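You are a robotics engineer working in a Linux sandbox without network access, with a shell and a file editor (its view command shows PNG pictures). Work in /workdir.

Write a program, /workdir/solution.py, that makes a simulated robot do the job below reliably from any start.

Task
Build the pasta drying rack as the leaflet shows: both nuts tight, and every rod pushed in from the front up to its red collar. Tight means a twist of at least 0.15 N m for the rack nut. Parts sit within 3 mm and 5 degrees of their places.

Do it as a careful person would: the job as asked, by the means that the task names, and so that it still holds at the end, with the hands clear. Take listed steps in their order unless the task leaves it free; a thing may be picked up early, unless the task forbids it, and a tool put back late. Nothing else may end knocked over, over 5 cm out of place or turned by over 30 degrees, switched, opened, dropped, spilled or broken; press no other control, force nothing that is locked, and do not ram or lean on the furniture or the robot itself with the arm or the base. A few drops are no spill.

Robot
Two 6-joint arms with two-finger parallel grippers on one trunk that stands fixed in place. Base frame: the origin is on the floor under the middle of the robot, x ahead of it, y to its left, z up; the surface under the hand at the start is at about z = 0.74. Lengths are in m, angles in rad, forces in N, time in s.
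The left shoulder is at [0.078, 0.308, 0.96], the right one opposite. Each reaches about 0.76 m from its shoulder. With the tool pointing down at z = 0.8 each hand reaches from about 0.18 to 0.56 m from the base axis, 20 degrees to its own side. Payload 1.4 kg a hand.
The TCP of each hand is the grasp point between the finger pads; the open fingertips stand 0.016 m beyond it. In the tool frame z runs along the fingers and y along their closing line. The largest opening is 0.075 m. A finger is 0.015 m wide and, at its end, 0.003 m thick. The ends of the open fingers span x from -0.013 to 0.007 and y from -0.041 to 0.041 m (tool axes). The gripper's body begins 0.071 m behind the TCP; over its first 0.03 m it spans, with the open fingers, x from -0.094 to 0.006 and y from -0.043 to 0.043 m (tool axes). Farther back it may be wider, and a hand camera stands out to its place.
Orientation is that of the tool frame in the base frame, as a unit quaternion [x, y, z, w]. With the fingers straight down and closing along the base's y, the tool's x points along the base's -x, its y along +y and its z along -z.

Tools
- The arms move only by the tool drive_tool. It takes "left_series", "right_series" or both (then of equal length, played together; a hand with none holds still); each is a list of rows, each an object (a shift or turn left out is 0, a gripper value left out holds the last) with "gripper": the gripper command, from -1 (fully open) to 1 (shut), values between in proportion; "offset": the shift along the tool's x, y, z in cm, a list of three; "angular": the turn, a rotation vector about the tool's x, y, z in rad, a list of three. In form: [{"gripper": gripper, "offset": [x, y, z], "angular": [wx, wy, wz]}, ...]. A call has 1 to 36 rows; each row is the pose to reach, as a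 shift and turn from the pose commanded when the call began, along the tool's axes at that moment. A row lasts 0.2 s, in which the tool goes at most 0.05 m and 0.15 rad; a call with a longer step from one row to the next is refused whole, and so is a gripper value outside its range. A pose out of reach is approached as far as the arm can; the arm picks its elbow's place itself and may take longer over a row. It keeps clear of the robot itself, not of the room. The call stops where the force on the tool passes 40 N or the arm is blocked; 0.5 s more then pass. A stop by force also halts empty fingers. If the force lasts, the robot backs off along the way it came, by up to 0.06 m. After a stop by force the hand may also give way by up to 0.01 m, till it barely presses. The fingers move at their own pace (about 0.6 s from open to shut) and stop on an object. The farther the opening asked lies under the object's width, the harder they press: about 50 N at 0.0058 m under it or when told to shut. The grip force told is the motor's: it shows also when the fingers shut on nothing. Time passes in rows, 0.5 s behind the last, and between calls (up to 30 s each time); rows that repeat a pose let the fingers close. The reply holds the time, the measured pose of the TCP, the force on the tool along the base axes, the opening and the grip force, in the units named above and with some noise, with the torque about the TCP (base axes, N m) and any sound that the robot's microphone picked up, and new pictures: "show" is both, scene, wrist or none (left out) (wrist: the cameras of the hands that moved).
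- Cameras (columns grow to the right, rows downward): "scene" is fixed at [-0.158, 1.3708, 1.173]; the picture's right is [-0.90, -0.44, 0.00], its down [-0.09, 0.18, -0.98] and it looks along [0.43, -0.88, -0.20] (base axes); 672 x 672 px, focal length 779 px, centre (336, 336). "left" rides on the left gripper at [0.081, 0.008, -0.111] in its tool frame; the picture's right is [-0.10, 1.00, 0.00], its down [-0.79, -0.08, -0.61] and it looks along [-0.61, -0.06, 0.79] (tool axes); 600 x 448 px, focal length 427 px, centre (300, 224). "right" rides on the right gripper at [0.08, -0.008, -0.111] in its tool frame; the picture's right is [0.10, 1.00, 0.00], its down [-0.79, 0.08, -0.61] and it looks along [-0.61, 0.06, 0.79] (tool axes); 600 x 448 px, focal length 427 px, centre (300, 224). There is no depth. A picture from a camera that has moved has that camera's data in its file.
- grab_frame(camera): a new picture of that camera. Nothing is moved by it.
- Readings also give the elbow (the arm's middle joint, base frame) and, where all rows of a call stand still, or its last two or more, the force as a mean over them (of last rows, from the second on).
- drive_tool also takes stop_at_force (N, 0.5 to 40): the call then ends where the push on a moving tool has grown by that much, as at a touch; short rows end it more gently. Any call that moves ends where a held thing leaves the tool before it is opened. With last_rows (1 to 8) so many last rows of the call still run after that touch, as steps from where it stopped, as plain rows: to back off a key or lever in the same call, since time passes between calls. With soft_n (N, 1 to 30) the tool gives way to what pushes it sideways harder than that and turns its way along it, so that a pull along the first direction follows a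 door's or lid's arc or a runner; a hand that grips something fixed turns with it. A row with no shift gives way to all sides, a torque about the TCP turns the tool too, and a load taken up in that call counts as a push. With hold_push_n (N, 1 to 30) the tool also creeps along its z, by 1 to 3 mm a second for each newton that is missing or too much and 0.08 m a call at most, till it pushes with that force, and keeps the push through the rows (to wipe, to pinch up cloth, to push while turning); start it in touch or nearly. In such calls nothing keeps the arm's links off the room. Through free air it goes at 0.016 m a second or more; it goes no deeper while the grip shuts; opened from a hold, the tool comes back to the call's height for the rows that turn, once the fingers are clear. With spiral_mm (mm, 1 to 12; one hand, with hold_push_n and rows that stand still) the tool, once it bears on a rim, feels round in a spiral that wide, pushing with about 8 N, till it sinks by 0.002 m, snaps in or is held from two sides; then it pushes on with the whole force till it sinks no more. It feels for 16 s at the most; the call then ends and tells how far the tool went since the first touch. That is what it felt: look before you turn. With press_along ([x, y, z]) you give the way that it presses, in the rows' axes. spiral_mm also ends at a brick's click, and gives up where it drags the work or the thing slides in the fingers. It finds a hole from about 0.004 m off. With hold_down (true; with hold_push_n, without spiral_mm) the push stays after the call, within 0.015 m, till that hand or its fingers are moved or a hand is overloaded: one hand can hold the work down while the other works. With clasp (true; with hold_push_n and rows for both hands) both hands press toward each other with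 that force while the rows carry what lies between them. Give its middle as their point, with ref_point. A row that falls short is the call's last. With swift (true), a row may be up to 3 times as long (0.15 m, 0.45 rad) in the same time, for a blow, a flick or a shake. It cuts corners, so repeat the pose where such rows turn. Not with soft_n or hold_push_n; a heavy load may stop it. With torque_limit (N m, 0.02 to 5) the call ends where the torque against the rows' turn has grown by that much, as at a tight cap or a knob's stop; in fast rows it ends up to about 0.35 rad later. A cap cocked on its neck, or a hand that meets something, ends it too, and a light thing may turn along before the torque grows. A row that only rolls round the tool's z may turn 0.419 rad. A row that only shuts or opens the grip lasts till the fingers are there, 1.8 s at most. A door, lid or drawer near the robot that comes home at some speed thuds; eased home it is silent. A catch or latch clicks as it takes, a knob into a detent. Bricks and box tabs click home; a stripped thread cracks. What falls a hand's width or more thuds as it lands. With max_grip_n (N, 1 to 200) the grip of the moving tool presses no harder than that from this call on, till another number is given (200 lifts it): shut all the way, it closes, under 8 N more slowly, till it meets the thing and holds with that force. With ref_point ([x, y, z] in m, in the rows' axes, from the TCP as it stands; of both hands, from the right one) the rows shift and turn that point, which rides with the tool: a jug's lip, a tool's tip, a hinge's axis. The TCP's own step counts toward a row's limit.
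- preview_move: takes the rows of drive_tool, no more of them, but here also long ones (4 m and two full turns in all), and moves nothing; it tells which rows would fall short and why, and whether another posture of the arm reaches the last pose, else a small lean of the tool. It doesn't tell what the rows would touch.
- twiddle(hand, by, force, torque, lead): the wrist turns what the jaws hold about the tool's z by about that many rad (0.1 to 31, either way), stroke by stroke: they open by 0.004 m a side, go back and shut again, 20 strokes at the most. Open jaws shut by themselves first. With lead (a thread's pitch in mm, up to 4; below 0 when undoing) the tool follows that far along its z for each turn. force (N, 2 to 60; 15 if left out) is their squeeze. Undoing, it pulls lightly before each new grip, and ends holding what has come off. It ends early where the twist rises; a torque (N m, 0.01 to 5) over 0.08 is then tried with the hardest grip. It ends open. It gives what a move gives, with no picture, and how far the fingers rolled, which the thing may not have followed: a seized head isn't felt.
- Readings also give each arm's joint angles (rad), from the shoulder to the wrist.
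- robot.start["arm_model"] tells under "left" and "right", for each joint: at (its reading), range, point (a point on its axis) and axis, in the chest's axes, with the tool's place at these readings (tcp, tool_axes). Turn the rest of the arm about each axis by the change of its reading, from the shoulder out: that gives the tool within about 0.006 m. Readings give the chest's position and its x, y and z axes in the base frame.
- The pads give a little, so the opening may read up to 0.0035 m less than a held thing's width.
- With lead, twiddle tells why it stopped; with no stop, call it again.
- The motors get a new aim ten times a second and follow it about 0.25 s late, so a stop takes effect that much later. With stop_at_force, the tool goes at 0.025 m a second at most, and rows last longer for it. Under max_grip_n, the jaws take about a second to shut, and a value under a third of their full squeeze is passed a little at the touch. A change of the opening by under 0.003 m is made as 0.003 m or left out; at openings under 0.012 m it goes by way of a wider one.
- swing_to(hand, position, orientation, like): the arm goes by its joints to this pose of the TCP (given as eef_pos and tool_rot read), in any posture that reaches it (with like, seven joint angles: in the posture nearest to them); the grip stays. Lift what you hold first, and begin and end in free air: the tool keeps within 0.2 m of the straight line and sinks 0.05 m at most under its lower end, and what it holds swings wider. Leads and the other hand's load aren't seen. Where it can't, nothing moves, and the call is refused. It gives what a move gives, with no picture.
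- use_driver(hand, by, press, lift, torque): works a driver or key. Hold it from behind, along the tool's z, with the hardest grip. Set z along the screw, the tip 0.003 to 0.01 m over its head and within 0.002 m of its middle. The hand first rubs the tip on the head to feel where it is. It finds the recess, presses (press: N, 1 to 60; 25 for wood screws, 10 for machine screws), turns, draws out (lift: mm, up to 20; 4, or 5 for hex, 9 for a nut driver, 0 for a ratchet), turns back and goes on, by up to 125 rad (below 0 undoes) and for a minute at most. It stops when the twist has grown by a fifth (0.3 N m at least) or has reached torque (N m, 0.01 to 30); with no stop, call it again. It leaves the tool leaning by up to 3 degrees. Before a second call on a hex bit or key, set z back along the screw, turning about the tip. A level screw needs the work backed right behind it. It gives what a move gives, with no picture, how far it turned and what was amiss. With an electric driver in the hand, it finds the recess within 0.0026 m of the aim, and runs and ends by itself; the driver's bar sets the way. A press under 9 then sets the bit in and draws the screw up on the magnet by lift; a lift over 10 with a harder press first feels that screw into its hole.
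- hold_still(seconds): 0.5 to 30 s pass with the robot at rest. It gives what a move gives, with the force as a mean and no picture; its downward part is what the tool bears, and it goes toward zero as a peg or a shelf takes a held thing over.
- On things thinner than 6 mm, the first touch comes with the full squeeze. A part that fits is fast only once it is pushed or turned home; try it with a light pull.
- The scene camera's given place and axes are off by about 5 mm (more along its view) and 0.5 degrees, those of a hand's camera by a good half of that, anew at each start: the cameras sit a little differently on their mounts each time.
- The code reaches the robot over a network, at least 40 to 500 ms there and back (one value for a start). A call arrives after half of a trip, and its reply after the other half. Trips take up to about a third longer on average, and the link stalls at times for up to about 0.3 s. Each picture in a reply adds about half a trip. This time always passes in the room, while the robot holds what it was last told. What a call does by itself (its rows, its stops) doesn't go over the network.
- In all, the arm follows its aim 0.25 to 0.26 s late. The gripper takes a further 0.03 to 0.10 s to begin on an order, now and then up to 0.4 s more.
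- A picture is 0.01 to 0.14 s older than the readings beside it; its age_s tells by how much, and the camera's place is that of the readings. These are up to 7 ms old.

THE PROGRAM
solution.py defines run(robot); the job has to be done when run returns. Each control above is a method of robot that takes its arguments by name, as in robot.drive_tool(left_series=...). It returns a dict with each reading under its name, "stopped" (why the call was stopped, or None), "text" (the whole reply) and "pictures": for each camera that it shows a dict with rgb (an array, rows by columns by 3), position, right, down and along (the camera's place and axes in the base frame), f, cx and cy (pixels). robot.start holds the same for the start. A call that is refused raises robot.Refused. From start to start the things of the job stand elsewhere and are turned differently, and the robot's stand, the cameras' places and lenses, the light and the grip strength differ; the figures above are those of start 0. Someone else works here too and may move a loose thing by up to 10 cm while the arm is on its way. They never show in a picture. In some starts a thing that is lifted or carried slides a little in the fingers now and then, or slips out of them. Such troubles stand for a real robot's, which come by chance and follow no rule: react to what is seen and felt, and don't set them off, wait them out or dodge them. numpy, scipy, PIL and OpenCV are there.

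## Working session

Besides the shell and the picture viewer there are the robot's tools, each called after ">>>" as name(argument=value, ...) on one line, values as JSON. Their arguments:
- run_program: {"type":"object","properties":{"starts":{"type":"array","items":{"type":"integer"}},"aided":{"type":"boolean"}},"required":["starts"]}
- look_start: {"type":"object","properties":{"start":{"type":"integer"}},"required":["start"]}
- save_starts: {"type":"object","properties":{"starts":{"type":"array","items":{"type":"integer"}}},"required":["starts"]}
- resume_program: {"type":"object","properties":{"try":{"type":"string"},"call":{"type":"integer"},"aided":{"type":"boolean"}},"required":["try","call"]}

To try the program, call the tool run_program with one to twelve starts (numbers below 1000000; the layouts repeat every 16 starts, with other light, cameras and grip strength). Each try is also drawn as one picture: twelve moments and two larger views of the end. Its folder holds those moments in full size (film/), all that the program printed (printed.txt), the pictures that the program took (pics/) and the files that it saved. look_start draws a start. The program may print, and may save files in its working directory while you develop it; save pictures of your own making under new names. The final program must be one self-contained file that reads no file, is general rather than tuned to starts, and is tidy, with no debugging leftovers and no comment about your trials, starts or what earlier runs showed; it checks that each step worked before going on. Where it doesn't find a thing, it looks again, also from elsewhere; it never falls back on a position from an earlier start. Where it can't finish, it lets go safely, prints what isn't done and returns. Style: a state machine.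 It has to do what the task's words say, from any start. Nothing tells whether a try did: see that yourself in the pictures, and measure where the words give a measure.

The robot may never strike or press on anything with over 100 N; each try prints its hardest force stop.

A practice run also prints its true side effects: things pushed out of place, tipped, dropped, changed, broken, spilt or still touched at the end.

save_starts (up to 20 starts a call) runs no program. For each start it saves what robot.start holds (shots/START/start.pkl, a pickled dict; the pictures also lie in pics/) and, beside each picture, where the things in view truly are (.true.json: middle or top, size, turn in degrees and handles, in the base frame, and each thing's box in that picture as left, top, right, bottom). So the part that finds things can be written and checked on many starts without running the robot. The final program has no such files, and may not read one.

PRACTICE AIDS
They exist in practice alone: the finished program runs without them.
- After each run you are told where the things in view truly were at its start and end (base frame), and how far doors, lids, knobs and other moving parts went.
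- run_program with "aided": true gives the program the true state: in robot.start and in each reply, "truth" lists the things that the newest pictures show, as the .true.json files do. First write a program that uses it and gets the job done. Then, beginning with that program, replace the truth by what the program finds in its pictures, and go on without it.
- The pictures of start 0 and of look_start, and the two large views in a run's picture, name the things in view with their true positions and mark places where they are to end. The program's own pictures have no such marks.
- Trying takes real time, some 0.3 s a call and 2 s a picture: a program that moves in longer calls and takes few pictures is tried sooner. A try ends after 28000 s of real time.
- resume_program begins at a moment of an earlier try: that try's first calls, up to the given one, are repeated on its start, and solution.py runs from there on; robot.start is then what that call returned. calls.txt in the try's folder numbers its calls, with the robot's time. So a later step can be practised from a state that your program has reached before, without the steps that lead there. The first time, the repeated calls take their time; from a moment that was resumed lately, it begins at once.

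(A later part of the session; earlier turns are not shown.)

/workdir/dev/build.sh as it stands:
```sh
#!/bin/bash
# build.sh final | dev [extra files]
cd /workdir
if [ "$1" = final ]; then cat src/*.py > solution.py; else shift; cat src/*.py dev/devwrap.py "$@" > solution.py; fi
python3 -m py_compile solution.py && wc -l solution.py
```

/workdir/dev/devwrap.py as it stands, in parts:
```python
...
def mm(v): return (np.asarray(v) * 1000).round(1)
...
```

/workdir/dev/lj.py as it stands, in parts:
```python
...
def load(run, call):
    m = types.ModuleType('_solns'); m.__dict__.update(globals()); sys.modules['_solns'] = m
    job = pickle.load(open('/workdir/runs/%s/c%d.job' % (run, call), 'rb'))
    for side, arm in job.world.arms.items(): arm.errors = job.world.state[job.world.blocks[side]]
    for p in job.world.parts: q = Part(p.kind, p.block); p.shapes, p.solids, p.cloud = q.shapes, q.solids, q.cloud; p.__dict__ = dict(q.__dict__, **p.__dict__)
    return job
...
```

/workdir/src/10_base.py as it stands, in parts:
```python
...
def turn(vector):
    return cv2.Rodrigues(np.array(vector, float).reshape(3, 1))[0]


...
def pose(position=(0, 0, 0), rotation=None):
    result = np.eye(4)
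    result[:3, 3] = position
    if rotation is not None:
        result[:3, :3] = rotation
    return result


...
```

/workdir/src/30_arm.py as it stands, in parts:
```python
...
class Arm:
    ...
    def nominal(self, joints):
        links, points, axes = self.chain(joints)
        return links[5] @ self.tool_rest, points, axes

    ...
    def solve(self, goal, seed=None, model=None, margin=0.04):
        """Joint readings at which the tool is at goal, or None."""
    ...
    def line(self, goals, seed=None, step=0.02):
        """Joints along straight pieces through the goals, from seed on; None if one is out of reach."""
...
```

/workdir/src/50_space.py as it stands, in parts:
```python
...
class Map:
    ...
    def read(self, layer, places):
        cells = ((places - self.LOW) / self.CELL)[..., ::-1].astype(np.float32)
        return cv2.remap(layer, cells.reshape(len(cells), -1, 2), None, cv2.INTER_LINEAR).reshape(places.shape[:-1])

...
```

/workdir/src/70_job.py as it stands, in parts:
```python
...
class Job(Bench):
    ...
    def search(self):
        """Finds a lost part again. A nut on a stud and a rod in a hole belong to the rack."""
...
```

```bash
cd /workdir; cat src/70_job.py
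```

```text
# ---------------------------------------------------------------- the job

class Job(Bench):
    """The leaflet's steps as a state machine. A state does one piece of work and checks it; the next state
    follows from what is then known to be done. A setback leads to RECOVER, too many of them to STOP."""
    MOST_TROUBLES, MOST_SETBACKS = 7, 40

    def __init__(self, robot):
        super().__init__(robot)
        self.setbacks = 0
        self.shifted = self.checked = False

    def run(self, state="SURVEY"):
        states = {"SURVEY": self.survey, "SEARCH": self.search, "SHIFT": self.shift_base,
                  "POST": self.fit_post, "BEAM": self.fit_beam, "NUT": self.fit_nut, "TIGHTEN": self.tighten,
                  "ROD": self.fit_rod, "PRESS": self.press_rod, "CHECK": self.check, "RECOVER": self.recover}
        while state not in ("DONE", "STOP"):
            dbg('=====', state, 'call', self.robot.n, 't', self.robot.clock); self._state = state; dump_job(self, 'c%d' % self.robot.n)
            try:
                states[state]()
            except (Setback, self.robot.Refused) as setback:
                print("%s: %s" % (state, setback))
                dbg('!!!!! SETBACK', state, setback, 'call', self.robot.n)
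                self.troubles, self.setbacks = self.troubles + 1, self.setbacks + 1
                state = "RECOVER" if self.troubles < self.MOST_TROUBLES and self.setbacks < self.MOST_SETBACKS else "STOP"
            else:
                self.troubles *= state in ("RECOVER", "SEARCH")
                state = self.next_state()
        self.finish()

    def next_state(self):
        def in_work(parts, hosts):
            return any(part.parent in hosts and not part.placed for part in parts)

        def left(parts):
            return not all(part.placed for part in parts)

        due = {"SURVEY": not self.first_poses, "SEARCH": self.missing(), "SHIFT": not self.shifted,
               "POST": left(self.posts), "BEAM": left([self.beam]),
               "TIGHTEN": in_work(self.nuts, self.posts), "NUT": left(self.nuts),
               "PRESS": in_work(self.rods, [self.beam]), "ROD": left(self.rods), "CHECK": not self.checked}
        return next((state for state, is_due in due.items() if is_due), "DONE")

    # ---- finding the parts, and setbacks

    def survey(self):
        pictures, frame = self.first_look(), self.world.where(self.base)
        around = apply(frame, [(end * 0.33, out, 0) for end in (-1, 1) for out in (-0.04, 0.13)])
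        for _ in self.explore(pictures, around, 14 * bool(self.missing())):
            self.find_parts(Map(pictures))
            if not self.missing():
                break
        self.first_poses = {part: self.world.where(part) for part in self.world.known()}

    def search(self):
        """Finds a lost part again. A nut on a stud and a rod in a hole belong to the rack."""
        world, part = self.world, self.missing()[0]
        if not self.hunt(part):
            self.troubles += 2
            raise Setback("a %s is not to be found" % part.kind)
        frame = world.where(part)
        dbg('found', part.kind, mm(apply(frame, part.cloud.mean(0))), frame[:3, LONG_AXIS[part.kind]].round(2))
        for post in self.posts if part.kind == "nut" and self.beam.placed else ():
            x, y, z = (frame - self.nut_seat(post))[:3, 3]
            if np.hypot(x, y) < 0.004 and -0.004 < z < THREAD + 0.003 and frame[2, 2] > 0.8:
                world.put(part, shifted(self.nut_seat(post), max(0, z) * EZ), SLIDE * [1, 1, 3, 1, 1, 0], post)
        for hole in HOLES if part.kind == "rod" and self.beam.placed else ():
            x, y, z = apply(inverse(frame) @ self.rod_seat(hole), -BEAM_SIZE[1] / 2 * EX)
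            if np.hypot(y, z) < 0.005 and abs(x) < ROD_HALF:
                world.put(part, frame, SLIDE * 3, self.beam)

    def free(self, arm):
        arm.read(self.robot.hold_still(seconds=0.5))
        self.feel_hold(arm)
        if arm.retreat is not None and not self.held(arm):
            arm.set_fingers(arm.grip.opening)
        self.withdraw(arm)

    def recover(self):
        """Gets the hands clear, and makes sure of what they hold and of the base."""
        for arm in sorted(self.arms, key=self.is_idle, reverse=True):
            self.free(arm)
            if self.held(arm):
                self.check_hold(arm)
            else:
                with contextlib.suppress(Setback):
                    self.park(arm)
        if not self.first_poses:
            return
        self.track("scene", {self.base: NUDGED * 3})
        if self.base.seen.is_amiss():
            pictures = [self.world.grab("scene")]
            list(self.explore(pictures, [self.world.where(self.base)[:3, 3]], 6))
            self.find_base(Map(pictures))
            self.world.cover = self.world.fit(pictures, [self.base], self.world.cover, False, worth=0.1)
            self.world.absorb()

    def finish(self):
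        for arm in self.arms:
            with contextlib.suppress(Setback, self.robot.Refused):
                self.free(arm)
            with contextlib.suppress(Setback, self.robot.Refused):
                if self.held(arm):
                    self.lay_down(arm)
                self.park(arm)
        undone = [part.kind for part in self.world.parts if part.kind in MASS and not part.placed]
        if undone or not self.checked:
            print("Not done:", ", ".join("%d x %s" % (undone.count(kind), kind) for kind in MASS if kind in undone)
                  or "the last check")
        else:
            print("The rack is built.")

    # ---- making the base's place workable

    def strain(self, base):
        """By how much a rack on a base at this pose would be too near or too far for the rods, or too far for the nuts."""
        shoulders = np.array([arm.true(arm.joints)[1][0, :2] for arm in self.arms])
        tails = apply(base, [(hole, ROD_STROKE + ROD_HALF + out, 0) for hole in HOLES for out in (0.012, -0.03, -0.07)])
        studs = apply(base, [(end * HALF_SPAN, 0, 0) for end in (-1, 1)])
        near, far = (np.linalg.norm(points[:, None, :2] - shoulders, axis=2).min(1) for points in (tails, studs))
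        middle = np.linalg.norm(base[:2, 3] - shoulders, axis=1)
        return float(np.maximum(0, [0.075 - near.min(), far.max() - 0.515, middle.max() - 0.61]).sum())

    def push_options(self, frame, way, length):
        """(cost, arm, tool at the start, tool at the end) for pushing the base by the middle of a side."""
        side = frame[:3, 3] - way * (np.abs(way @ frame[:3, :3]) @ BASE_SIZE / 2) + 0.012 * EZ
        tips = np.vstack([corners((-0.013, -0.003, 0.016), (0.007, 0.003, 0.016)),
                          corners((-0.023, -0.007, 0), (0.007, 0.007, 0))])
        for arm in self.arms:
            before, after = self.room(arm, 0), self.room(arm, 0, ignore=[self.base])
            for yaw, pitch in itertools.product((0, -30, 30, -60, 60), (0, 12, 25)):
                axes = hand_axes(heading(side - arm.points[0]) + yaw * DEG, pitch * DEG)
                touch = pose(side - way * (tips @ axes.T @ way).max(), axes)
                start, end = shifted(touch, -0.012 * way), shifted(touch, length * way)
                found = self.reach(before, [shifted(start, 0.05 * EZ), start], 0.003), self.reach(after, [end], 0.003)
                if all(found):
                    yield found[0][0] + found[1][0] + abs(yaw) / 100 - pitch / 50, arm, start, end

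    def shift_base(self):
        """Pushes the base a little if the rack could not be built where it lies."""
        frame, options = self.world.where(self.base), []
        self.shifted = True
        dbg('strain', mm(self.strain(frame)))
        for way, length in itertools.product([sign * axis for sign in (-1, 1) for axis in frame[:3, :2].T], (0.015, 0.025, 0.033)):
            goal = shifted(frame, length * way)
            if self.strain(goal) < self.strain(frame) - 0.003 and self.is_clear(self.base, goal, 0.008):
                options += [(1000 * self.strain(goal) + 50 * length + cost, way, *rest)
                            for cost, *rest in self.push_options(frame, way, length)]
        if not options:
            return
        _, way, arm, start, end = cheapest(options)
        dbg('shift', way, arm.side, mm(start[:3, 3]), mm(end[:3, 3]))
        above = shifted(start, 0.05 * EZ)
        self.make_room(arm, [arm.solve(above), arm.solve(end)])
        self.go(arm, arm.solve(above), 0)
        arm.grip, arm.retreat = Grip(None, 0, 0, 0), above
        self.glide(arm, start, pace=0.4)
        arm.settle(start, close=0.002, square=0.03, tries=2)
        left = self.feed(arm, end, way, None, 20, 0.008)
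        self.glide(arm, shifted(arm.tool(), -0.012 * way), pace=0.4)
        self.withdraw(arm)
        length = (end[:3, 3] - start[:3, 3]) @ way - 0.012
        self.world.put(self.base, shifted(frame, max(0, length - left) * way), LYING * [2, 2, 1, 1, 1, 1])
        self.track(arm.side, {self.base: STILL})
        self.track("scene", {self.base: STILL})
        self.watch(arm, self.world.where(self.base)[:3, 3], elevation=60, distance=0.33)
        dbg('shifted by', mm(difference(self.world.where(self.base), frame)), 'strain', mm(self.strain(self.world.where(self.base))))

    # ---- what the insertions share

    def choose(self, parts, key):
        """The part in a hand, else the loose one for which key is least."""
        loose = [part for part in parts if not part.placed]
        return min(loose, key=lambda part: (not part.is_held(), key(self.world.where(part)[:3, 3])))

    def seating(self, arm, grip, least, part, seat, away, turns=(np.eye(4),)):
        """Cost, postures and turn of the easiest way to bring a part from away to its seat and draw back, or None."""
        empty = self.room(arm, grip.opening, ignore=[part])
        loaded = self.room(arm, grip.width, [(part, inverse(grip.frame))])
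        ways = []
        for symmetry in turns:
            tool = seat @ symmetry @ grip.frame
            found = self.reach(empty, [shifted(tool, away), shifted(tool, away / 2), tool, tool @ BACK], least)
            if found and loaded.gap(found[1][0]) > least:
                ways.append((found[0] + norm(rotvec(symmetry[:3, :3])) * (part.kind == "rod"), found[1], symmetry))
        return cheapest(ways)

    def present(self, arm, host, postures, points, elevation, facings):
        """Takes the held part to the first posture. There the other hand and the room's camera look at
        the points till the part's place against its host is sure."""
        world, part = self.world, self.held(arm)
        planned = inverse(part.frame)
        self.make_room(arm, postures)
        self.go(arm, postures[0])
        self.check_hold(arm)
        slip = difference(inverse(part.frame), planned)
        if norm(slip[:3]) > 0.008 or norm(slip[3:]) > 6 * DEG:
            raise Setback("the %s has shifted in the hand" % part.kind)
        arm.retreat = arm.tool()
        self.track("scene", {host: SLIDE * [1, 1, 0, 0, 0, 0], self.base: NUDGED, part: SLIDE})
        if self.base.seen.is_amiss():
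            raise Setback("the base is not where it was")
        for count, facing in enumerate(facings):
            doubts = [norm(world.doubt(part, host, point)[:3]) for point in points]
            dbg('doubts', mm(doubts))
            if count and max(doubts) < 0.0008:
                break
            if any(self.watch(arm.partner, points[i], postures, elevation, facing=facing) for i in np.argsort(doubts)[::-1]):
                if part.seen.is_amiss(0.7):
                    self.track(arm.partner.side, {part: SLIP}, 0.75)

    def line_up(self, arm, goal, point, miss, within, square=0.012):
        """Brings the held part to goal() till the other hand sees miss() within bounds."""
        part = self.held(arm)
        for _ in range(4):
            self.glide(arm, goal(), pace=0.3)
            arm.settle(goal(), point, square=square)
            self.track(arm.partner.side, {part: SLIDE / 2}, 0.65)
            dbg('line up', part.kind, mm(miss()))
            if miss() < within or part.seen.is_amiss():
                break
        if miss() > 2.5 * within or part.seen.is_amiss():
            raise Setback("the %s cannot be lined up" % part.kind)

    def lower(self, arm, goal, offsets, height, point, within, force, rest):
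        """Lines the held part up at a height over its seat, by its offsets() from there, and works it down
        till less than rest is left. Where it catches it is tried a little to each side. Returns what is left."""
        part, square = self.held(arm), 0.006 if point is None else 0.012
        for aside in 0.0018 * np.array([0 * EX, 0 * EX, EX, -EX, EY, -EY]):
            def miss():
                return np.linalg.norm((offsets() - aside)[:, :2], axis=1).max()

            self.line_up(arm, lambda: shifted(goal(height), aside), point, miss, within, square)
            for down in (0.003, 0.006, 0.009):
                arm.settle(shifted(goal(height - down), aside), point, close=0.0009, square=square, tries=2)
            left = self.feed(arm, goal(0), -EZ, point, force, 0.004 if part.kind == "nut" else 0.006)
            dbg('lowered', part.kind, mm(aside), 'left', mm(left), mm(miss()))
            if left < rest and miss() < 0.009:
                return left
            self.world.loosen(part, 3 * SLIDE)
            self.world.loosen(self.base, 3 * NUDGED)
        raise Setback("the %s does not go into its place" % part.kind)

    def release(self, arm, frame, spread, host, retreat=None):
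        """Lets go of a part that should now be at frame, and measures it. Returns its shift and turn from there."""
        world, part = self.world, self.held(arm)
        world.put(part, frame, STILL, host)
        world.loosen(part, spread, frame)
        meant, tallies = part.frame, []
        self.let_go(arm, retreat)
        for camera in (arm.partner.side, arm.side, "scene"):
            world.loosen(self.base, NUDGED)
            world.look(camera)
            tallies.append(part.seen)
        miss = difference(inverse(meant) @ part.frame, np.eye(4))
        dbg('released', part.kind, [tuple(t) for t in tallies], mm(miss[:3]), dg(miss[3:]))
        if sum(tallies, UNSEEN).is_amiss(0.35) and max(tally.share() for tally in tallies) < 0.55:
            world.lose(part)
            raise Setback("the %s did not stay in its place" % part.kind)
        return miss

    # ---- posts

    def socket(self, end):
        return self.world.where(self.base) @ pose((end * HALF_SPAN, 0, BASE_SIZE[2] / 2))

    def fit_post(self):
        world = self.world
        taken = [np.sign(post.frame[0, 3]) for post in self.posts if post.placed]
        end = next(end for end in (1, -1) if end not in taken)
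        post = self.choose(self.posts, lambda place: norm(place - self.socket(end)[:3, 3]))
        arm, (_, postures, symmetry) = self.fetch(post, lambda *choice: self.seating(
            *choice, post, self.socket(end), 0.035 * EZ, symmetries_of("post")))
< truncated lines 276-299 >
...              key=lambda top: top[1])
        return flat(*((left + right) / 2 + BEAM_SIZE[2] / 2 * EZ), heading(left - right))

    def fit_beam(self):
        world, beam = self.world, self.beam
        for arm in filter(self.is_idle, self.arms):
            self.park(arm)
        arm, (_, postures, _) = self.fetch(beam, lambda arm, grip, least: grip.width == BEAM_SIZE[2] and self.seating(
            arm, grip, least, beam, self.beam_seat(), (STUD_LENGTH + 0.018) * EZ))

        def goal(height):
            return shifted(self.beam_seat(), height * EZ) @ inverse(beam.frame)

        def tips():
            return apply(self.beam_seat(), [(end * HALF_SPAN, 0, STUD_LENGTH - BEAM_SIZE[2] / 2) for end in (-1, 1)])

        def offsets():
            return apply(world.where(beam), [(end * HALF_SPAN, 0, -BEAM_SIZE[2] / 2) for end in (-1, 1)]) - tips()

        self.present(arm, self.base, postures, tips(), 15, [None, -EX, arm.sign * -EY])
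        self.lower(arm, goal, offsets, STUD_LENGTH + 0.006, None, 0.0016, 8, 0.003)
        arm.relax()
        self.feel_hold(arm)
        off = self.release(arm, self.beam_seat(), [0.001, 0.001, 0.001, 0.01, 0.005, 0.004], self.base)
        if off[2] + abs(off[4]) * HALF_SPAN > 0.0025:
            raise Setback("the beam does not lie on the posts")
        for post in self.posts:
            world.put(post, world.where(post), [0.0005, 0.0005, 0.0003, 0.003, 0.003, 0.01], beam)
        beam.placed = True

    # ---- nuts

    def nut_seat(self, post):
        return pose(apply(self.world.where(post), (POST_LENGTH + BEAM_SIZE[2]) * EZ))

    def stroke(self, arm, grip, least, post):
        """Cost and headings of the widest easy clockwise stroke of a hand about a post's stud, or None."""
        seat, space = self.nut_seat(post), self.room(arm, grip.opening, ignore=self.nuts)
        yaws = heading(seat[:3, 3] - arm.points[0]) + np.arange(60, -61, -15) * DEG
        tools = [seat @ pose(rotation=turn(yaw * EZ)) @ grip.frame for yaw in yaws]
        found = [self.reach(space, [tool, shifted(tool, 0.035 * EZ)], least - 0.003) for tool in tools]
        return cheapest((max(one[0] for one in found[first:last + 1]) + 6 / (last - first), yaws[first:last + 1])
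                        for first, last in itertools.combinations(range(len(yaws)), 2)
                        if last - first > 1 and all(found[first:last + 1]))

    def fit_nut(self):
        world = self.world
        post = max((post for post in self.posts if not any(nut.parent is post for nut in self.nuts)),
                   key=lambda post: world.where(post)[1, 3])
        nut = self.choose(self.nuts, lambda place: -place[1] + self.whim())
        if nut.is_held() and self.troubles > 1:
            self.lay_down(nut.parent, [(grip.cost, arm, grip) for arm in self.arms for grip in grips_of("nut")])
        arm, (_, yaws) = self.fetch(nut, lambda *choice: self.stroke(*choice, post))

        def goal(height, yaw=yaws[0]):
            return self.nut_seat(post) @ pose(height * EZ, turn(yaw * EZ)) @ inverse(nut.frame)

        def offsets():
            return (world.where(nut) - self.nut_seat(post))[None, :3, 3]

        postures = [arm.solve(goal(0.03))] + [arm.solve(goal(0, yaw)) for yaw in yaws[::2]]
        tip = self.nut_seat(post)[:3, 3] + STUD_FREE * EZ
        self.present(arm, post, postures, [tip + 0.006 * EZ], 10, [-arm.sign * EY - 0.3 * EX, -EX])
        left = self.lower(arm, goal, offsets, STUD_FREE + 0.004, tip, 0.001, 2.5, THREAD + 0.0025)
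        with contextlib.suppress(Setback):
            self.glide(arm, *(goal(left, yaw) for yaw in yaws[1:]), pace=0.7, push=-2 * EZ)
        self.feel_hold(arm)
        off = self.release(arm, shifted(self.nut_seat(post), THREAD * EZ), [0.001, 0.001, 0.002, 0.01, 0.01, 0], post,
                           shifted(arm.tool(), 0.028 * EZ))
        if norm(off[:2]) > 0.003 or off[2] > 0.004:
            world.put(nut, world.where(nut), SLIDE)
            raise Setback("the nut does not sit on the stud")

    def tighten(self):
        """Turns a nut stroke by stroke in a light grip, which slips when it is down, and then wrings it."""
        nut = next(nut for nut in self.nuts if nut.parent in self.posts and not nut.placed)
        post, gap = nut.parent, np.clip(nut.frame[2, 3] - POST_LENGTH - BEAM_SIZE[2], 0, THREAD)
        option = cheapest((grip.cost + way[0] + self.whim(), arm, grip, way[1]) for arm in self.arms
                          for grip in grips_of("nut") for way in [self.stroke(arm, grip, 0.003, post)] if way)
        if option is None:
            raise Setback("neither arm can turn the nut")
        _, arm, grip, yaws = option
        dbg('tighten', arm.side, dg(np.arccos(-grip.frame[2, 2])), dg(yaws), 'gap', mm(gap))

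        def goal(yaw, height=0.0005):
            return self.nut_seat(post) @ pose((max(0, gap) + height) * EZ, turn(yaw * EZ)) @ grip.frame

        def yaw_now():
            middle = yaws.mean()
            return middle + difference(arm.tool(), goal(middle))[5]

        def regrip(yaw, force):
            arm.set_fingers(2 * NUT_RADIUS + 0.008)
            self.glide(arm, *map(goal, np.linspace(yaw_now(), yaw, 9)), pace=1.3)
            if norm(difference(goal(yaw), arm.tool())[:3]) > 0.002:
                arm.settle(goal(yaw), close=0.0015, square=0.03, tries=2)
            if abs(arm.set_fingers(0, force) - 2 * NUT_RADIUS) > 0.004:
                raise Setback("the %s hand lost the nut" % arm.side)

        postures = [arm.solve(goal(yaws[-1], 0.028))] + [arm.solve(goal(yaw)) for yaw in yaws[::2]]
        self.make_room(arm, postures)
        self.go(arm, postures[0], grip.opening)
        self.confirm(arm, nut)
        arm.grip, arm.retreat = grip, arm.tool()
        self.glide(arm, goal(yaws[-1]), pace=0.4)
        for count in itertools.count(1):
            regrip(yaws[0], 14)
            self.glide(arm, *map(goal, yaws[1:]), pace=1.1, push=-1.5 * EZ)
            gap -= PITCH * (yaws[0] - yaw_now()) / (2 * np.pi)
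            dbg('stroke', count, 'gap', mm(gap), mm(difference(arm.tool(), goal(yaws[-1]))[:3]), mm(arm.opening), arm.torque[2])
            if arm.torque[2] > 0.15 or gap < -0.5 * PITCH:
                regrip(yaws[len(yaws) // 2 - 1], 200)
                if self.wring(arm, goal, yaw_now):
                    break
                gap -= PITCH / 12
            if gap < -4 * PITCH:
                raise Setback("the nut does not get tight")
            if count % 5 == 0:
                self.world.put(nut, shifted(self.nut_seat(post), max(0, gap) * EZ), SLIDE * [1, 1, 3, 1, 1, 0], post)
                self.track(arm.side, {self.base: NUDGED})
        self.world.put(nut, self.nut_seat(post), SLIDE * [1, 1, 7, 1, 1, 0], post)
        self.let_go(arm, shifted(arm.tool(), 0.028 * EZ))
        self.track(arm.side, {self.beam: SLIDE / 2, self.base: NUDGED})
        nut.placed = True

    @staticmethod
    def wring(arm, goal, yaw_now):
        """Twists the nut in the hand with well over the torque that is asked for. Returns whether it withstood."""
        first, twist, torques = yaw_now(), 0.4, [0, 0]
        while twist < 1.25 and torques[-1] < 0.42 and first - yaw_now() < 30 * DEG:
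            before = yaw_now()
            arm.lean(arm.solve(goal(before), arm.joints), 0 * EZ, rows=4, twist=-twist)
            torques.append(arm.torque[2])
            dbg('   wring', twist, dg(before - yaw_now()), arm.torque[2])
            twist += 0.1 * (before - yaw_now() < 1.5 * DEG)
        arm.lean(arm.solve(goal(yaw_now()), arm.joints), 0 * EZ)
        return twist > 1.25 or torques[-1] >= 0.42 or min(torques[-2:]) > 0.33

    # ---- rods

    def rod_seat(self, hole):
        return self.world.where(self.beam) @ pose(hole * EX, turn(-np.pi / 2 * EZ))

    def rod_way(self, arm, grip, least, rod, hole, out):
        seat, rolls = self.rod_seat(hole), [pose(rotation=turn(roll * DEG * EX)) for roll in (0, -15, 15, -30, 30)]
        return grip.frame[0, 3] < COLLAR_BACK and self.seating(arm, grip, least, rod, seat, -out * seat[:3, 0], rolls)

    def fit_rod(self):
        """The holes are filled from the ends inward, each with the rod that lies farthest to its side."""
        world = self.world
        holes = [hole for hole in HOLES if not any(rod.placed and abs(rod.frame[0, 3] - hole) < 0.01 for rod in self.rods)]
        side = next((arm.sign for arm in self.arms if self.held(arm)), -1 if holes[0] < 0.01 else 1)
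        rod = self.choose(self.rods, lambda place: -side * place[1] + 0.1 * self.whim())
        hole = min(holes, key=lambda hole: -side * hole + 0.03 * self.whim())
        arm, (_, postures, roll) = self.fetch(rod, lambda *choice: self.rod_way(*choice, rod, hole, ROD_STROKE + 0.012))
        dbg('rod', hole, arm.side, 'roll', dg(rotvec(roll[:3, :3])[0]))

        def goal(out):
            return self.rod_seat(hole) @ pose(-out * EX) @ roll @ inverse(rod.frame)

        mouth = apply(self.rod_seat(hole), -(BEAM_SIZE[1] / 2 + 0.004) * EX)
        self.present(arm, self.beam, postures, [mouth], 25, [-arm.sign * EY - 0.5 * EX])
        self.thread_rod(arm, hole, goal)
        self.push_rod(arm, hole, goal)

    def rod_out(self, arm, hole):
        """How far the held rod would be from home if the frame stood upright."""
        return -(inverse(self.rod_seat(hole)) @ self.world.where(self.held(arm)))[0, 3]

    def sway(self, arm, hole):
        """How far the held rod has pushed the beam back, and how far it is from home in it. The frame leans at
        the least push, so this shows a rod that catches long before the arm feels it."""
        world, rod, upright = self.world, self.held(arm), self.rod_seat(hole)
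        for camera in (arm.partner.side, "scene"):
            beam, frame = world.probe(camera, {self.beam: ([0, 0, 0, 0.03, 0, 0], self.socket(0)), rod: (SLIP, None)})
            if self.beam.seen.matched > 15 and not self.beam.seen.is_amiss():
                sway = (beam - world.where(self.beam))[:3, 3] @ upright[:3, 0]
                return sway, sway - (inverse(upright) @ frame)[0, 3]
        raise Setback("the beam is not to be made out")

    def thread_rod(self, arm, hole, goal):
        """Creeps into the hole with the rod's tip. A touch there bends the wrist aside, so the tip is aimed a
        little to the other side of the middle, and elsewhere if it catches."""
        rod, axis = self.held(arm), self.rod_seat(hole)[:3, 0]

        def tip(depth):
            return apply(self.rod_seat(hole), (depth - BEAM_SIZE[1] / 2) * EX)

        def miss(aside):
            return norm(cross(apply(self.world.where(rod), ROD_HALF * EX) - tip(0) - aside, axis))

        across = unit(cross(axis, arm.jacobian(arm.joints, tip(0))[:3] @ arm.give(arm.joints, axis, tip(0))))
        for against, beside in ((1, 0), (2, 0), (1, 1.3), (1, -1.3), (0, 0)):
            aside = 0.001 * (against * cross(across, axis) + beside * across)
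            self.line_up(arm, lambda: shifted(goal(ROD_STROKE + 0.004), aside), tip(-0.004) + aside, lambda: miss(aside), 0.001)
            for depth in (-0.001, 0.002, 0.005, 0.008, 0.011):
                off = aside * ramp(depth, 0.008, 0.002)
                arm.settle(shifted(goal(ROD_STROKE - depth), off), tip(depth) + off, close=0.0009, square=0.02, tries=2)
                dbg('   creep', mm(depth), mm(apply(inverse(self.rod_seat(hole)) @ self.world.where(rod), ROD_HALF * EX) + [0.015, 0, 0]), arm.force)
            sway, out = self.sway(arm, hole)
            dbg('threaded', mm(aside), 'depth', mm(ROD_STROKE - self.rod_out(arm, hole)), mm(ROD_STROKE - out), 'sway', mm(sway))
            if out < ROD_STROKE - 0.006:
                return
        raise Setback("the rod does not go into its hole")

    def push_rod(self, arm, hole, goal):
        """Slides the held rod up to its collar."""
        for stage in (0.105, 0.08, 0.055, 0.03, 0.008):
            if stage < self.rod_out(arm, hole):
                self.glide(arm, goal(stage), pace=0.3)
                sway, _ = self.sway(arm, hole)
                dbg('stage', mm(stage), 'sway', mm(sway), mm((inverse(self.rod_seat(hole)) @ self.world.where(self.held(arm)))[:3, 3]))
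                if sway > 0.007:
                    raise Setback("the rod catches in its hole")
        self.glide(arm, goal(-0.001), pace=0.3)
        arm.settle(goal(-0.002), close=0.001, square=0.03, tries=3)
        self.feel_hold(arm)
        rod = self.held(arm)
        dbg('home', mm((inverse(self.rod_seat(hole)) @ self.world.where(rod))[:3, 3]))
        off = self.release(arm, self.rod_seat(hole), [0.003, 0.0004, 0.0004, 0, 0.012, 0.012], self.beam)
        rod.placed = off[0] > -0.0015

    def press_rod(self):
        """Takes a rod that stands out of its hole by its near end and pushes it home."""
        world = self.world
        rod = next(rod for rod in self.rods if rod.parent is self.beam and not rod.placed)
        hole = HOLES[np.abs(HOLES - rod.frame[0, 3]).argmin()]
        option = cheapest((grip.cost + way[0] + self.whim(), arm, grip, way[2]) for arm in self.arms
                          for grip in grips_of("rod") for way in [self.rod_way(arm, grip, 0.001, rod, hole, -0.001)] if way)
        if option is None:
            raise Setback("neither arm reaches a rod that stands out")
        _, arm, grip, roll = option
        self.grasp(arm, rod, grip, roll)
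        arm.retreat = arm.tool()
        self.push_rod(arm, hole, lambda out: self.rod_seat(hole) @ pose(-out * EX) @ roll @ inverse(rod.frame))
        if not rod.placed:
            raise Setback("a rod does not go in up to its collar")

    # ---- the last look

    def check(self):
        """Looks the rack over, and takes up again whatever is not home."""
        world = self.world
        tallies = dict.fromkeys(self.rods + self.nuts, UNSEEN)
        for part in tallies:
            spread = [0.002, 0, 0, 0, 0.005, 0.005] if part.kind == "rod" else [0, 0, 0.001, 0, 0, 0]
            world.loosen(part, spread, world.where(part))
        for arm in self.arms:
            self.park(arm.partner)
            for place, elevation in ((0.04, 55), (0.13, 50), (HALF_SPAN, 10)):
                if self.watch(arm, apply(world.where(self.beam), (arm.sign * place, 0.02, 0.01)), elevation=elevation):
                    tallies = {part: tally + part.seen for part, tally in tallies.items()}
        for part, tally in tallies.items():
            out = part.frame[1, 3] if part.kind == "rod" else part.frame[2, 3] - POST_LENGTH - BEAM_SIZE[2]
            dbg('check', part.kind, tuple(tally), mm(out))
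            part.placed = out < (0.002 if part.kind == "rod" else THREAD / 2)
            if tally.is_amiss():
                world.lose(part)
        self.checked = all(part.placed for part in tallies)
        if not self.checked:
            raise Setback("a part is not home")


def run(robot):
    Job(robot).run()
```

```bash
cd /workdir; cat dev/lj.py; cat dev/lp.py; cat dev/devwrap.py; cat dev/hooks.py | head -80; ls dev
```

```text
"""offline: load a dumped job; robot calls raise Stop"""
exec(open('/workdir/dev/off.py').read())
import types, time
class Stop(Exception): pass
class Rec:
    Refused = KeyError; n = 0; clock = 0
    def __setstate__(s, d): s.__dict__.update(d)
    def drive_tool(s, **k): raise Stop('drive')
    def grab_frame(s, **k): raise Stop('grab')
def dump_job(*a): pass
def load(run, call):
    m = types.ModuleType('_solns'); m.__dict__.update(globals()); sys.modules['_solns'] = m
    job = pickle.load(open('/workdir/runs/%s/c%d.job' % (run, call), 'rb'))
    for side, arm in job.world.arms.items(): arm.errors = job.world.state[job.world.blocks[side]]
    for p in job.world.parts: q = Part(p.kind, p.block); p.shapes, p.solids, p.cloud = q.shapes, q.solids, q.cloud; p.__dict__ = dict(q.__dict__, **p.__dict__)
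    return job
_logs = {}
def logged(run, call, job):
    """the picture of that call, located by the job's state"""
    if run not in _logs: _logs.clear(); _logs[run] = pickle.load(open('/workdir/runs/%s/log.pkl' % run, 'rb'))
    n, kw, r = _logs[run][call]
    if n != 'grab_frame': return None
    c = kw['camera']; d = dict(r['pictures'][c]); d['rgb'] = cv2.imdecode(d['rgb'], 1); w = job.world
    p = Picture(c, d, w.casts[c]); arm = w.arms.get(c)
    if arm: p.posture = arm.solve(p.told @ inverse(arm.seat), arm.joints, arm.nominal, margin=-0.5), arm.play
    for k in range(call, -1, -1):
        rr = _logs[run][k][2]
        if 'left_joint angles' in rr:
            for a in w.arms.values(): a.read(rr)
            break
    w.locate(p); w.mask(p); p.truth = r.get('truth'); return p
def gaps(space, joints):
    hulls = space.arm.hulls(joints, space.opening); out = {}
    out['pts'] = space.gap_of(np.vstack([apply(frame, hull.points) for frame, hull in hulls[:8] + hulls[9:]]))
    out['cloud'] = [hull.distance(apply(inverse(frame), space.cloud)) for frame, hull in hulls]
    out['partner'] = [hull.distance(apply(inverse(frame), space.partner_cloud)) - 0.01 for frame, hull in hulls]
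    out['self'] = hulls[8][1].distance(apply(inverse(hulls[8][0]) @ hulls[-1][0], hulls[-1][1].points))
    return {k: mm(v).tolist() for k, v in out.items()}
import pickle, sys, numpy as np
np.set_printoptions(precision=3, suppress=True, linewidth=170)
L = pickle.load(open('/workdir/runs/%s/log.pkl' % sys.argv[1], 'rb')); side = sys.argv[4]
for i in range(int(sys.argv[2]), int(sys.argv[3]) + 1):
    n, kw, r = L[i]
    if n == 'grab_frame':
        print(i, 'pic', kw['camera'], [(t['centre'], t['yaw'], t['tilt']) for t in r.get('truth', []) if len(sys.argv) > 5 and sys.argv[5] in t['name']])
    else: print(i, [k[0] + str(len(v)) for k, v in kw.items() if 'series' in k], r[side + '_eef_pos'], 'F', r[side + '_ft_force'], 'T', r[side + '_ft_torque'], 'w', r[side + '_grip_width'], np.array(r[side + '_joint angles'])[[0,1,3,4,5,6]], r['stopped'] or '')


# ---------------------------------------------------------------- DEV ONLY
import pickle, os, sys, traceback, time
np.set_printoptions(precision=4, suppress=True, linewidth=170)
_LOG = []
def dbg(*a):
    with open('dbg.txt', 'a') as f: print(*a, file=f)
def mm(v): return (np.asarray(v) * 1000).round(1)
def dg(v): return np.degrees(v).round(2)
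class Rec:
    def __init__(s, r):
        s._r = r; s.Refused = r.Refused; s.start = r.start; s.n = 0; s.clock = r.start['clock']; s.last = r.start; s.truth = {}
        _LOG.append(('start', None, s._pack(r.start)))
    def _pack(s, rep):
        for t in rep.get('truth', []): s.truth.setdefault(t['name'], [])
        out = dict(rep)
        out['pictures'] = {c: dict(p, rgb=cv2.imencode('.jpg', p['rgb'], [cv2.IMWRITE_JPEG_QUALITY, 97, cv2.IMWRITE_JPEG_SAMPLING_FACTOR, cv2.IMWRITE_JPEG_SAMPLING_FACTOR_444])[1]) for c, p in rep.get('pictures', {}).items()}
        return out
    def __getattr__(s, name):
        if name.startswith('_'): raise AttributeError(name)
        def f(**kw):
            rep = getattr(s._r, name)(**kw); s.n += 1; s.last = rep; s.clock = rep.get('clock', s.clock)
            _LOG.append((name, kw, s._pack(rep)))
            head = rep['text'].split('clock:')[0].strip()
            if name != 'grab_frame' and (rep.get('stopped') or head or 'sound' in rep['text']):
                dbg('   [call %d %s t=%s] stopped=%s | %s | %s' % (s.n, name, rep.get('clock'), rep.get('stopped'), head, [l for l in rep['text'].split('\n') if 'sound' in l]))
            return rep
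        return f
    def __getstate__(s): return {'n': s.n}
    def __setstate__(s, d): s.__dict__.update(d)
def dump_job(job, name):
    class P(pickle.Pickler):
        def reducer_override(self, o):
            if isinstance(o, type) and o.__name__ in globals() and globals()[o.__name__] is o: return getattr, (_NS(), o.__name__)
            if isinstance(o, _NS): return __import__, ('_solns',)
            return NotImplemented
    with open('%s.job' % name, 'wb') as f: P(f).dump(job)
class _NS: pass
def load_job(path, robot):
    import types
    m = types.ModuleType('_solns'); m.__dict__.update(globals()); sys.modules['_solns'] = m
    job = pickle.load(open(path, 'rb')); robot.n = job.robot.n
    job.robot = job.world.robot = robot
    for side, arm in job.world.arms.items(): arm.robot = robot; arm.errors = job.world.state[job.world.blocks[side]]
    for p in job.world.parts: q = Part(p.kind, p.block); p.shapes, p.solids, p.cloud = q.shapes, q.solids, q.cloud; p.__dict__ = dict(q.__dict__, **p.__dict__)
    return job
_run = globals().get('run')
def run(robot):
    r = Rec(robot); t0 = time.time()
    try: (globals().get('dev_main') or (resume_main if robot.start['clock'] > 1 else _run))(r)
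    except Exception: dbg(traceback.format_exc()); print(traceback.format_exc()[-120:])
    finally:
        pickle.dump(_LOG, open('log.pkl', 'wb')); dbg('real s', round(time.time() - t0), 'calls', r.n)

_update = World.update
_PICN = [0]
def draw_fit(world, picture, S=1):
    im = cv2.resize(np.clip(picture.image, 0, 255).astype(np.uint8), None, fx=S, fy=S, interpolation=cv2.INTER_CUBIC)
    cs, _ = cv2.findContours((picture.depth < 5).astype(np.uint8), cv2.RETR_LIST, cv2.CHAIN_APPROX_SIMPLE)
    cv2.drawContours(im, [c * S for c in cs], -1, (0, 120, 255), 1)
    frames = {part: world.where(part) for part in world.known()}
    for part in world.known():
        for pixels, depths, normals, shape, _ in world.edge_points(picture, part, frames):
            off, sc, bl = picture.find_edges(pixels, depths, normals, shape, np.full(len(pixels), 3))
            for u, ok, b in zip(pixels, ((sc > 0.2) & (np.abs(off) < 1.5)).any(1), bl):
                cv2.circle(im, tuple(np.round(((u + 0.5) * S - 0.5) * 16).astype(int).tolist()), int(10 * S), (0, 255, 0) if ok else (0, 255, 255) if b else (255, 0, 255), -1, cv2.LINE_AA, 4)
    return im
def _upd(self, picture):
    before = picture.frame.copy(); t0 = time.process_time()
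    _update(self, picture)
    d = difference(picture.frame, before)
    agg = {}
    for p in self.known():
        if p.seen.visible and (p.kind != 'rod' or p.is_held()): agg.setdefault(p.kind, []).append('%d/%d/%d' % tuple(p.seen))
    _PICN[0] += 1
    dbg('  pic %d c%d %s jump %s %s %.1fs' % (_PICN[0], self.robot.n, picture.camera, mm(d[:3]), dg(d[3:]), time.process_time() - t0), ' '.join(k + ':' + ','.join(v) for k, v in agg.items()))
    os.makedirs('fit', exist_ok=True); cv2.imwrite('fit/%03d.jpg' % _PICN[0], draw_fit(self, picture)[..., ::-1], [cv2.IMWRITE_JPEG_QUALITY, 92])
World.update = _upd
def truth_report(job, kinds=None):
    names = {'base': 'rack base', 'beam': 'rack beam', 'post': 'rack post', 'nut': 'rack nut', 'rod': 'drying rod', 'rest': 'post rest'}
    tr = job.robot.last.get('truth', [])
    for p in job.world.known():
        if kinds and p.kind not in kinds: continue
        T = job.world.where(p); c = apply(T, {'post': (0, 0, 0.104), 'nut': (0, 0, 0.01)}.get(p.kind, (0, 0, 0)))
        cand = [t for t in tr if t['name'] == names[p.kind]]
        if cand:
            t = min(cand, key=lambda t: norm(c - t['centre']))
            dbg('   truth', p.kind, t['centre'], t['yaw'], t['tilt'], 'est-true', mm(c - t['centre']), 'yaw', dg(heading(T[:3, 0])))
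        else: dbg('   est', p.kind, c)

_upd0 = World.update
def _upd2(self, picture):
    _upd0(self, picture)
    names = {'base': 'rack base', 'beam': 'rack beam', 'post': 'rack post', 'nut': 'rack nut', 'rod': 'drying rod', 'rest': 'post rest'}
    tr = self.robot.last.get('truth', [])
    base = self.all('base')[0]; tb = [t for t in tr if t['name'] == 'rack base']
    if tb and base.frame is not None: self._gauge = self.where(base)[:3, 3] - tb[0]['centre']
    for p in self.known():
        if isinstance(p.parent, Arm):
            c = apply(self.where(p), {'post': (0, 0, 0.104), 'nut': (0, 0, 0.01)}.get(p.kind, (0, 0, 0))) - getattr(self, '_gauge', 0)
            cand = [t for t in tr if t['name'] == names[p.kind]]
            if cand:
                t = min(cand, key=lambda t: norm(c - t['centre']))
                dbg('      held', p.kind, 'est-true', mm(c - t['centre']), 'true', t['centre'], t['yaw'], t['tilt'], 'inhand', mm(p.frame[:3, 3]), dg(rotvec(p.frame[:3, :3] @ p.parent.grip.frame[:3, :3])))
World.update = _upd2
an1.py
an2.py
an3.py
an4.py
an5.py
an6.py
an7.py
an8.py
an9.py
build.sh
c0.pkl
c3.pkl
cal1.py
cal2.py
cal3.py
cal4.py
devwrap.py
dist.py
e1.py
e2.py
e3.py
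e4.py
ed.py
fing1.py
fing2.py
fing3.py
hooks.py
ik1.py
ik2.py
inject.py
kin.py
lg.sh
lj.py
lp.py
mont.py
o3.txt
off.py
ov.py
pl1.py
pl2.py
pl3.py
pl4.py
pl5.py
rect.py
rep.py
src_ctx3
src_ctx4
src_ctx5
src_ctx6
sv.py
tri.py
tt.py
vis.py
x1.py
x10.py
x11.py
x12.py
x13.py
x2.py
x3.py
x4.py
x5.py
x6.py
x7.py
x8.py
x9.py
xl.py
xlib.py
```

```bash
cd /workdir; dev/build.sh dev dev/hooks.py dev/xl.py; cat > dev/cj.py <<'EOF'
"""reconstruct joint commands of a run: table(run) -> {side: [(call, nrows, cmd, joints, clock, force, moved)]}"""
exec(open('/workdir/dev/lj.py').read())
def table(run):
    L = pickle.load(open('/workdir/runs/%s/log.pkl' % run, 'rb'))
    import glob, re
    c0 = min(int(re.search(r'c(\d+)\.job', f).group(1)) for f in glob.glob('/workdir/runs/%s/c*.job' % run))
    job = load(run, c0); out = {}
    for side, arm in job.world.arms.items():
        C = arm.nominal(arm.command)[0]; cmd = arm.command.copy(); rows = []
        for i, (n, kw, r) in enumerate(L):
            if side + '_joint angles' not in r or i == 0: continue
            arm.read(r); s = (kw or {}).get(side + '_series')
            if s:
                C = C @ pose(np.array(s[-1]['offset']) / 100, turn(np.array(s[-1]['angular'])))
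                if r['stopped']: C = arm.nominal(arm.joints)[0]
                q = arm.solve(C, arm.joints, arm.nominal, margin=-0.5)
                cmd = arm.joints.copy() if q is None else q
            rows.append((i, len(s or ()), cmd.copy(), arm.joints.copy(), r['clock'], arm.force.copy(), bool(s and 'gripper' in s[-1])))
        out[side] = rows
    return out
EOF
cat > /tmp/a.py <<'EOF'
exec(open('/workdir/dev/cj.py').read())
T = table('027_start82')['right']
for k, (i, n, c, j, t, f, g) in enumerate(T):
    if 494 <= i <= 510 or 600 <= i <= 610:
        print(i, n, 't %.1f' % t, 'dcmd', mm(c - T[k-1][2]), 'dj', mm(j - T[k-1][3]), 'c-j', mm(c - j), 'G' if g else '')
EOF
python3 /tmp/a.py
```

```text
2565 solution.py
494 2 t 1249.8 dcmd [  8.3 -45.2  -9.7  10.5 -32.7   1.2] dj [  2.7 -23.7 -10.9  14.2 -20.6   6. ] c-j [ 17.5  16.3 -43.6  40.5  15.5   2.8] 
495 2 t 1250.9 dcmd [  7.3  22.5  49.4 -49.1  19.  -11.2] dj [ 10.7   0.9  26.5 -35.1   4.8  -2. ] c-j [ 14.2  37.8 -20.7  26.5  29.7  -6.4] 
496 2 t 1252.0 dcmd [-21.   21.4 -25.4  31.1  14.1  -2.9] dj [-9.4 23.9 -4.8 15.2 14.2 -2. ] c-j [  2.6  35.4 -41.3  42.3  29.6  -7.3] 
497 2 t 1253.2 dcmd [ -7.1 -44.  -20.4  16.1   0.   -0.8] dj [ -8.2 -13.  -17.3  16.1   2.1  -2. ] c-j [  3.7   4.3 -44.4  42.4  27.5  -6.1] 
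498 2 t 1254.3 dcmd [  6.7  10.4  -3.4   0.  -33.   11.2] dj [  1.7  -0.6  -6.2   3.2 -21.3   2. ] c-j [  8.7  15.4 -41.7  39.2  15.7   3.2] 
500 3 t 1256.2 dcmd [  3.1   1.9  56.5 -53.1   4.3  -6.2] dj [  4.2  -2.   42.1 -48.9   1.9   0. ] c-j [  7.6  19.3 -27.3  34.9  18.1  -3.1] 
501 2 t 1257.3 dcmd [  5.9  10.1 -34.9  41.9  12.8  -2.4] dj [ 0.2 -1.1 -7.3 27.7  1.9 -3. ] c-j [ 13.3  30.5 -54.9  49.1  29.   -2.4] 
502 2 t 1258.4 dcmd [  5.9  11.7 -28.3  14.5  10.8   8. ] dj [  3.9   0.5 -38.   19.3   8.4   1. ] c-j [ 15.3  41.7 -45.1  44.3  31.4   4.7] 
503 2 t 1259.6 dcmd [  2.1  11.6  59.3 -53.7   2.5   0.8] dj [  1.7  13.   28.8 -38.3   4.1  -0.1] c-j [ 15.7  40.3 -14.6  28.9  29.8   5.5] 
504 2 t 1260.7 dcmd [  0.  -48.4 -18.4  33.1 -34.9   0.9] dj [  2.  -24.5   3.5  16.3 -19.    4.2] c-j [ 13.7  16.4 -36.5  45.6  13.9   2.3] 
505 2 t 1261.8 dcmd [-18.2  23.1 -22.8  17.   17.3  -9.5] dj [ -8.9   0.1 -11.   19.9   2.9  -5.1] c-j [  4.3  39.4 -48.4  42.8  28.2  -2.1] 
506 2 t 1262.9 dcmd [ -0.   22.8 -11.7 -50.3  14.4   8. ] dj [ -1.3  21.4 -16.2 -35.5  10.7   3. ] c-j [  5.6  40.8 -43.9  27.9  31.9   2.9] 
508 0 t 1264.7 dcmd [0. 0. 0. 0. 0. 0.] dj [-0.1 -0.1  0.3 -0.6  0.   0. ] c-j [  5.7  40.9 -44.2  28.6  31.9   2.9] 
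509 0 t 1265.9 dcmd [0. 0. 0. 0. 0. 0.] dj [-0.6  0.3 -0.7  0.4 -0.6  0.2] c-j [  6.2  40.6 -43.5  28.2  32.5   2.7] 
510 4 t 1267.5 dcmd [-17.  -68.9   5.   20.7 -69.1 -13.4] dj [-18.  -47.7   4.5   8.8 -48.5  -3. ] c-j [  7.3  19.5 -43.   40.1  11.9  -7.7] 
600 2 t 1441.1 dcmd [  7.8  30.7 -37.2  41.4  20.6  10.2] dj [  1.9  31.5 -39.3  45.4   7.1   2. ] c-j [ 11.9  38.8 -44.   44.7  28.5   4.2] 
601 3 t 1443.1 dcmd [ 0.  0. -0.  0.  0.  0.] dj [ 1.6  3.9 -5.5  4.5  3.4  2.2] c-j [ 10.3  34.9 -38.4  40.1  25.1   2. ] G
602 17 t 1447.4 dcmd [ 139.7  -13.7   25.4  -12.3  640.1 1613.5] dj [ 135.1  -23.6   31.1  -25.6  645.3 1597. ] c-j [ 14.9  44.8 -44.1  53.4  19.9  18.5] 
603 3 t 1448.9 dcmd [ 0.  0. -0.  0.  0. -0.] dj [  3.    9.5 -10.2  16.5  -0.   11.9] c-j [ 12.   35.2 -33.9  36.9  19.9   6.6] G
604 19 t 1453.7 dcmd [ -147.5   -17.2    13.    -30.2  -660.7 -1623.7] dj [ -142.5   -25.4    30.7   -43.   -656.2 -1607.1] c-j [  6.9  43.5 -51.6  49.8  15.4 -10.1] 
605 2 t 1454.8 dcmd [  8.7  34.6 -42.7  42.7  21.   -3.8] dj [  4.5  35.2 -40.1  41.8  10.8 -11. ] c-j [ 11.1  42.9 -54.1  50.7  25.6  -2.9] 
606 2 t 1455.9 dcmd [  9.1 -49.1  -2.4   1.   10.1  14.2] dj [  2.5 -17.3 -12.3  11.9   8.2   5.1] c-j [ 17.7  11.2 -44.3  39.8  27.5   6.2] 
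607 3 t 1459.3 dcmd [-0.  0. -0.  0. -0. -0.] dj [  0.7 -20.2  -3.9   2.9   1.6   2.1] c-j [ 17.   31.4 -40.4  36.9  25.8   4.2] G
608 0 t 1460.5 dcmd [0. 0. 0. 0. 0. 0.] dj [ 0.3 -0.  -0.   0.   0.7 -0.1] c-j [ 16.7  31.4 -40.4  36.9  25.1   4.3] 
609 0 t 1461.7 dcmd [0. 0. 0. 0. 0. 0.] dj [ 0.2  0.4 -1.   0.7 -0.   0.1] c-j [ 16.5  31.  -39.4  36.2  25.2   4.2] 
610 3 t 1463.4 dcmd [ 0.  0. -0.  0.  0. -0.] dj [ 0.2 -0.1 -0.2 -0.1 -0.1  0. ] c-j [ 16.3  31.1 -39.2  36.2  25.3   4.2] G
```

```bash
cd /workdir; cat > /tmp/a.py <<'EOF'
exec(open('/workdir/dev/cj.py').read())
import matplotlib; matplotlib.use('Agg'); import matplotlib.pyplot as plt
runs = ['027_start82', '027_start74', '027_start78', '027_start87']
fig, ax = plt.subplots(len(runs), 2, figsize=(16, 11))
for a, run in zip(ax, runs):
    T = table(run)
    for b, side in zip(a, T):
        R = T[side]; x = [r[0] for r in R]; d = np.array([r[2] - r[3] for r in R]) * 1000
        b.plot(x, d, '.', ms=3); b.set_ylim(-70, 70); b.set_title(run + ' ' + side); b.grid()
ax[0, 0].legend(['J1', 'J2', 'J3', 'J4', 'J5', 'J6'], ncol=6)
plt.tight_layout(); plt.savefig('/tmp/cj.png', dpi=80)
EOF
python3 /tmp/a.py; grep -n "\[call" runs/027_start82/dbg.txt | cut -c1-220 | head -20
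```

```text
259:   [call 258 drive_tool t=722.8] stopped=stopped in row 2 (right hand): the arm was blocked; the commanded pose is now the measured one |  | []
260:   [call 260 drive_tool t=725.5] stopped=stopped in row 2 (right hand): the arm was blocked; the commanded pose is now the measured one |  | []Traceback (most recent call last):
  File "/tmp/a.py", line 2, in <module>
    import matplotlib; matplotlib.use('Agg'); import matplotlib.pyplot as plt
    ^^^^^^^^^^^^^^^^^
ModuleNotFoundError: No module named 'matplotlib'
```

```bash
cd /workdir; cat > /tmp/a.py <<'EOF'
exec(open('/workdir/dev/cj.py').read())
runs = sys.argv[1:]
W, H = 800, 260; im = np.full((H * len(runs), 2 * W, 3), 255, np.uint8)
cols = [(255,0,0),(0,160,0),(0,0,255),(200,0,200),(0,180,220),(0,0,0)]
for a, run in enumerate(runs):
    T = table(run)
    for b, side in enumerate(T):
        R = T[side]; n = R[-1][0]
        for v in (-40, -20, 0, 20, 40): cv2.line(im, (b * W, a * H + H // 2 - v * 2), (b * W + W - 10, a * H + H // 2 - v * 2), (210, 210, 210), 1)
        for r in R:
            for v, c in zip(np.clip((r[2] - r[3]) * 1000, -62, 62), cols): cv2.circle(im, (b * W + int(r[0] / n * (W - 12)), a * H + H // 2 - int(v * 2)), 1, c, -1)
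        cv2.putText(im, '%s %s n=%d' % (run, side, n), (b * W + 5, a * H + 15), 0, 0.5, (0, 0, 0))
cv2.imwrite('/tmp/cj.png', im)
EOF
python3 /tmp/a.py 027_start82 027_start74 027_start78 027_start87; sed -n 250,266p runs/027_start82/dbg.txt | cut -c1-200
```

```text
      held beam est-true [-1.8  0.2  0.8] true [0.448, 0.043, 1.021] -91.0 1 inhand [-0.3 -0.2 -0.8] [-0.26 -0.23 -0.05]
doubts [1.9 1.1]
watch left off 0.74 rise 10 0.05
  pic 61 c251 left jump [ 0.2 -0.1  0.1] [-0.03 -0.05  0.04] 0.1s beam:56/65/65 post:18/19/19
      held beam est-true [-1.8  0.1  0.9] true [0.448, 0.043, 1.021] -91.0 1 inhand [-0.2 -0.2 -1. ] [-0.25 -0.33 -0.06]
doubts [1.7 1.1]
watch left off 28.24 rise 10 0
  pic 62 c253 left jump [ 0.5 -0.1  0.3] [-0.04 -0.1  -0.09] 0.3s base:27/28/29 beam:29/29/32 rest:1/1/1 post:24/24/24,72/76/86 nut:22/26/26
      held beam est-true [-2.7  0.1  1.4] true [0.449, 0.043, 1.021] -91.0 1 inhand [-0.2 -0.2 -1. ] [-0.24 -0.41 -0.04]
   [call 258 drive_tool t=722.8] stopped=stopped in row 2 (right hand): the arm was blocked; the commanded pose is now the measured one |  | []
   [call 260 drive_tool t=725.5] stopped=stopped in row 2 (right hand): the arm was blocked; the commanded pose is now the measured one |  | []
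  pic 63 c261 left jump [0.1 0.1 0.1] [-0.   -0.02  0.  ] 0.4s base:27/27/28 beam:27/28/33 rest:1/1/1 post:24/24/24,70/72/80 nut:21/24/26
      held beam est-true [-1.6 -0.2  0.7] true [0.448, 0.044, 1.005] -91.0 1 inhand [-0.2 -0.2 -1. ] [-0.2  -0.39 -0.07]
line up beam 0.6
   feed left 35.1 force 0.0 [0.  0.7 0.2]
   feed left 38.3 force 0.0 [1.2 0.5 1.8]
   feed left 24.0 force 2.5 [2.3 1.1 0.7]
```

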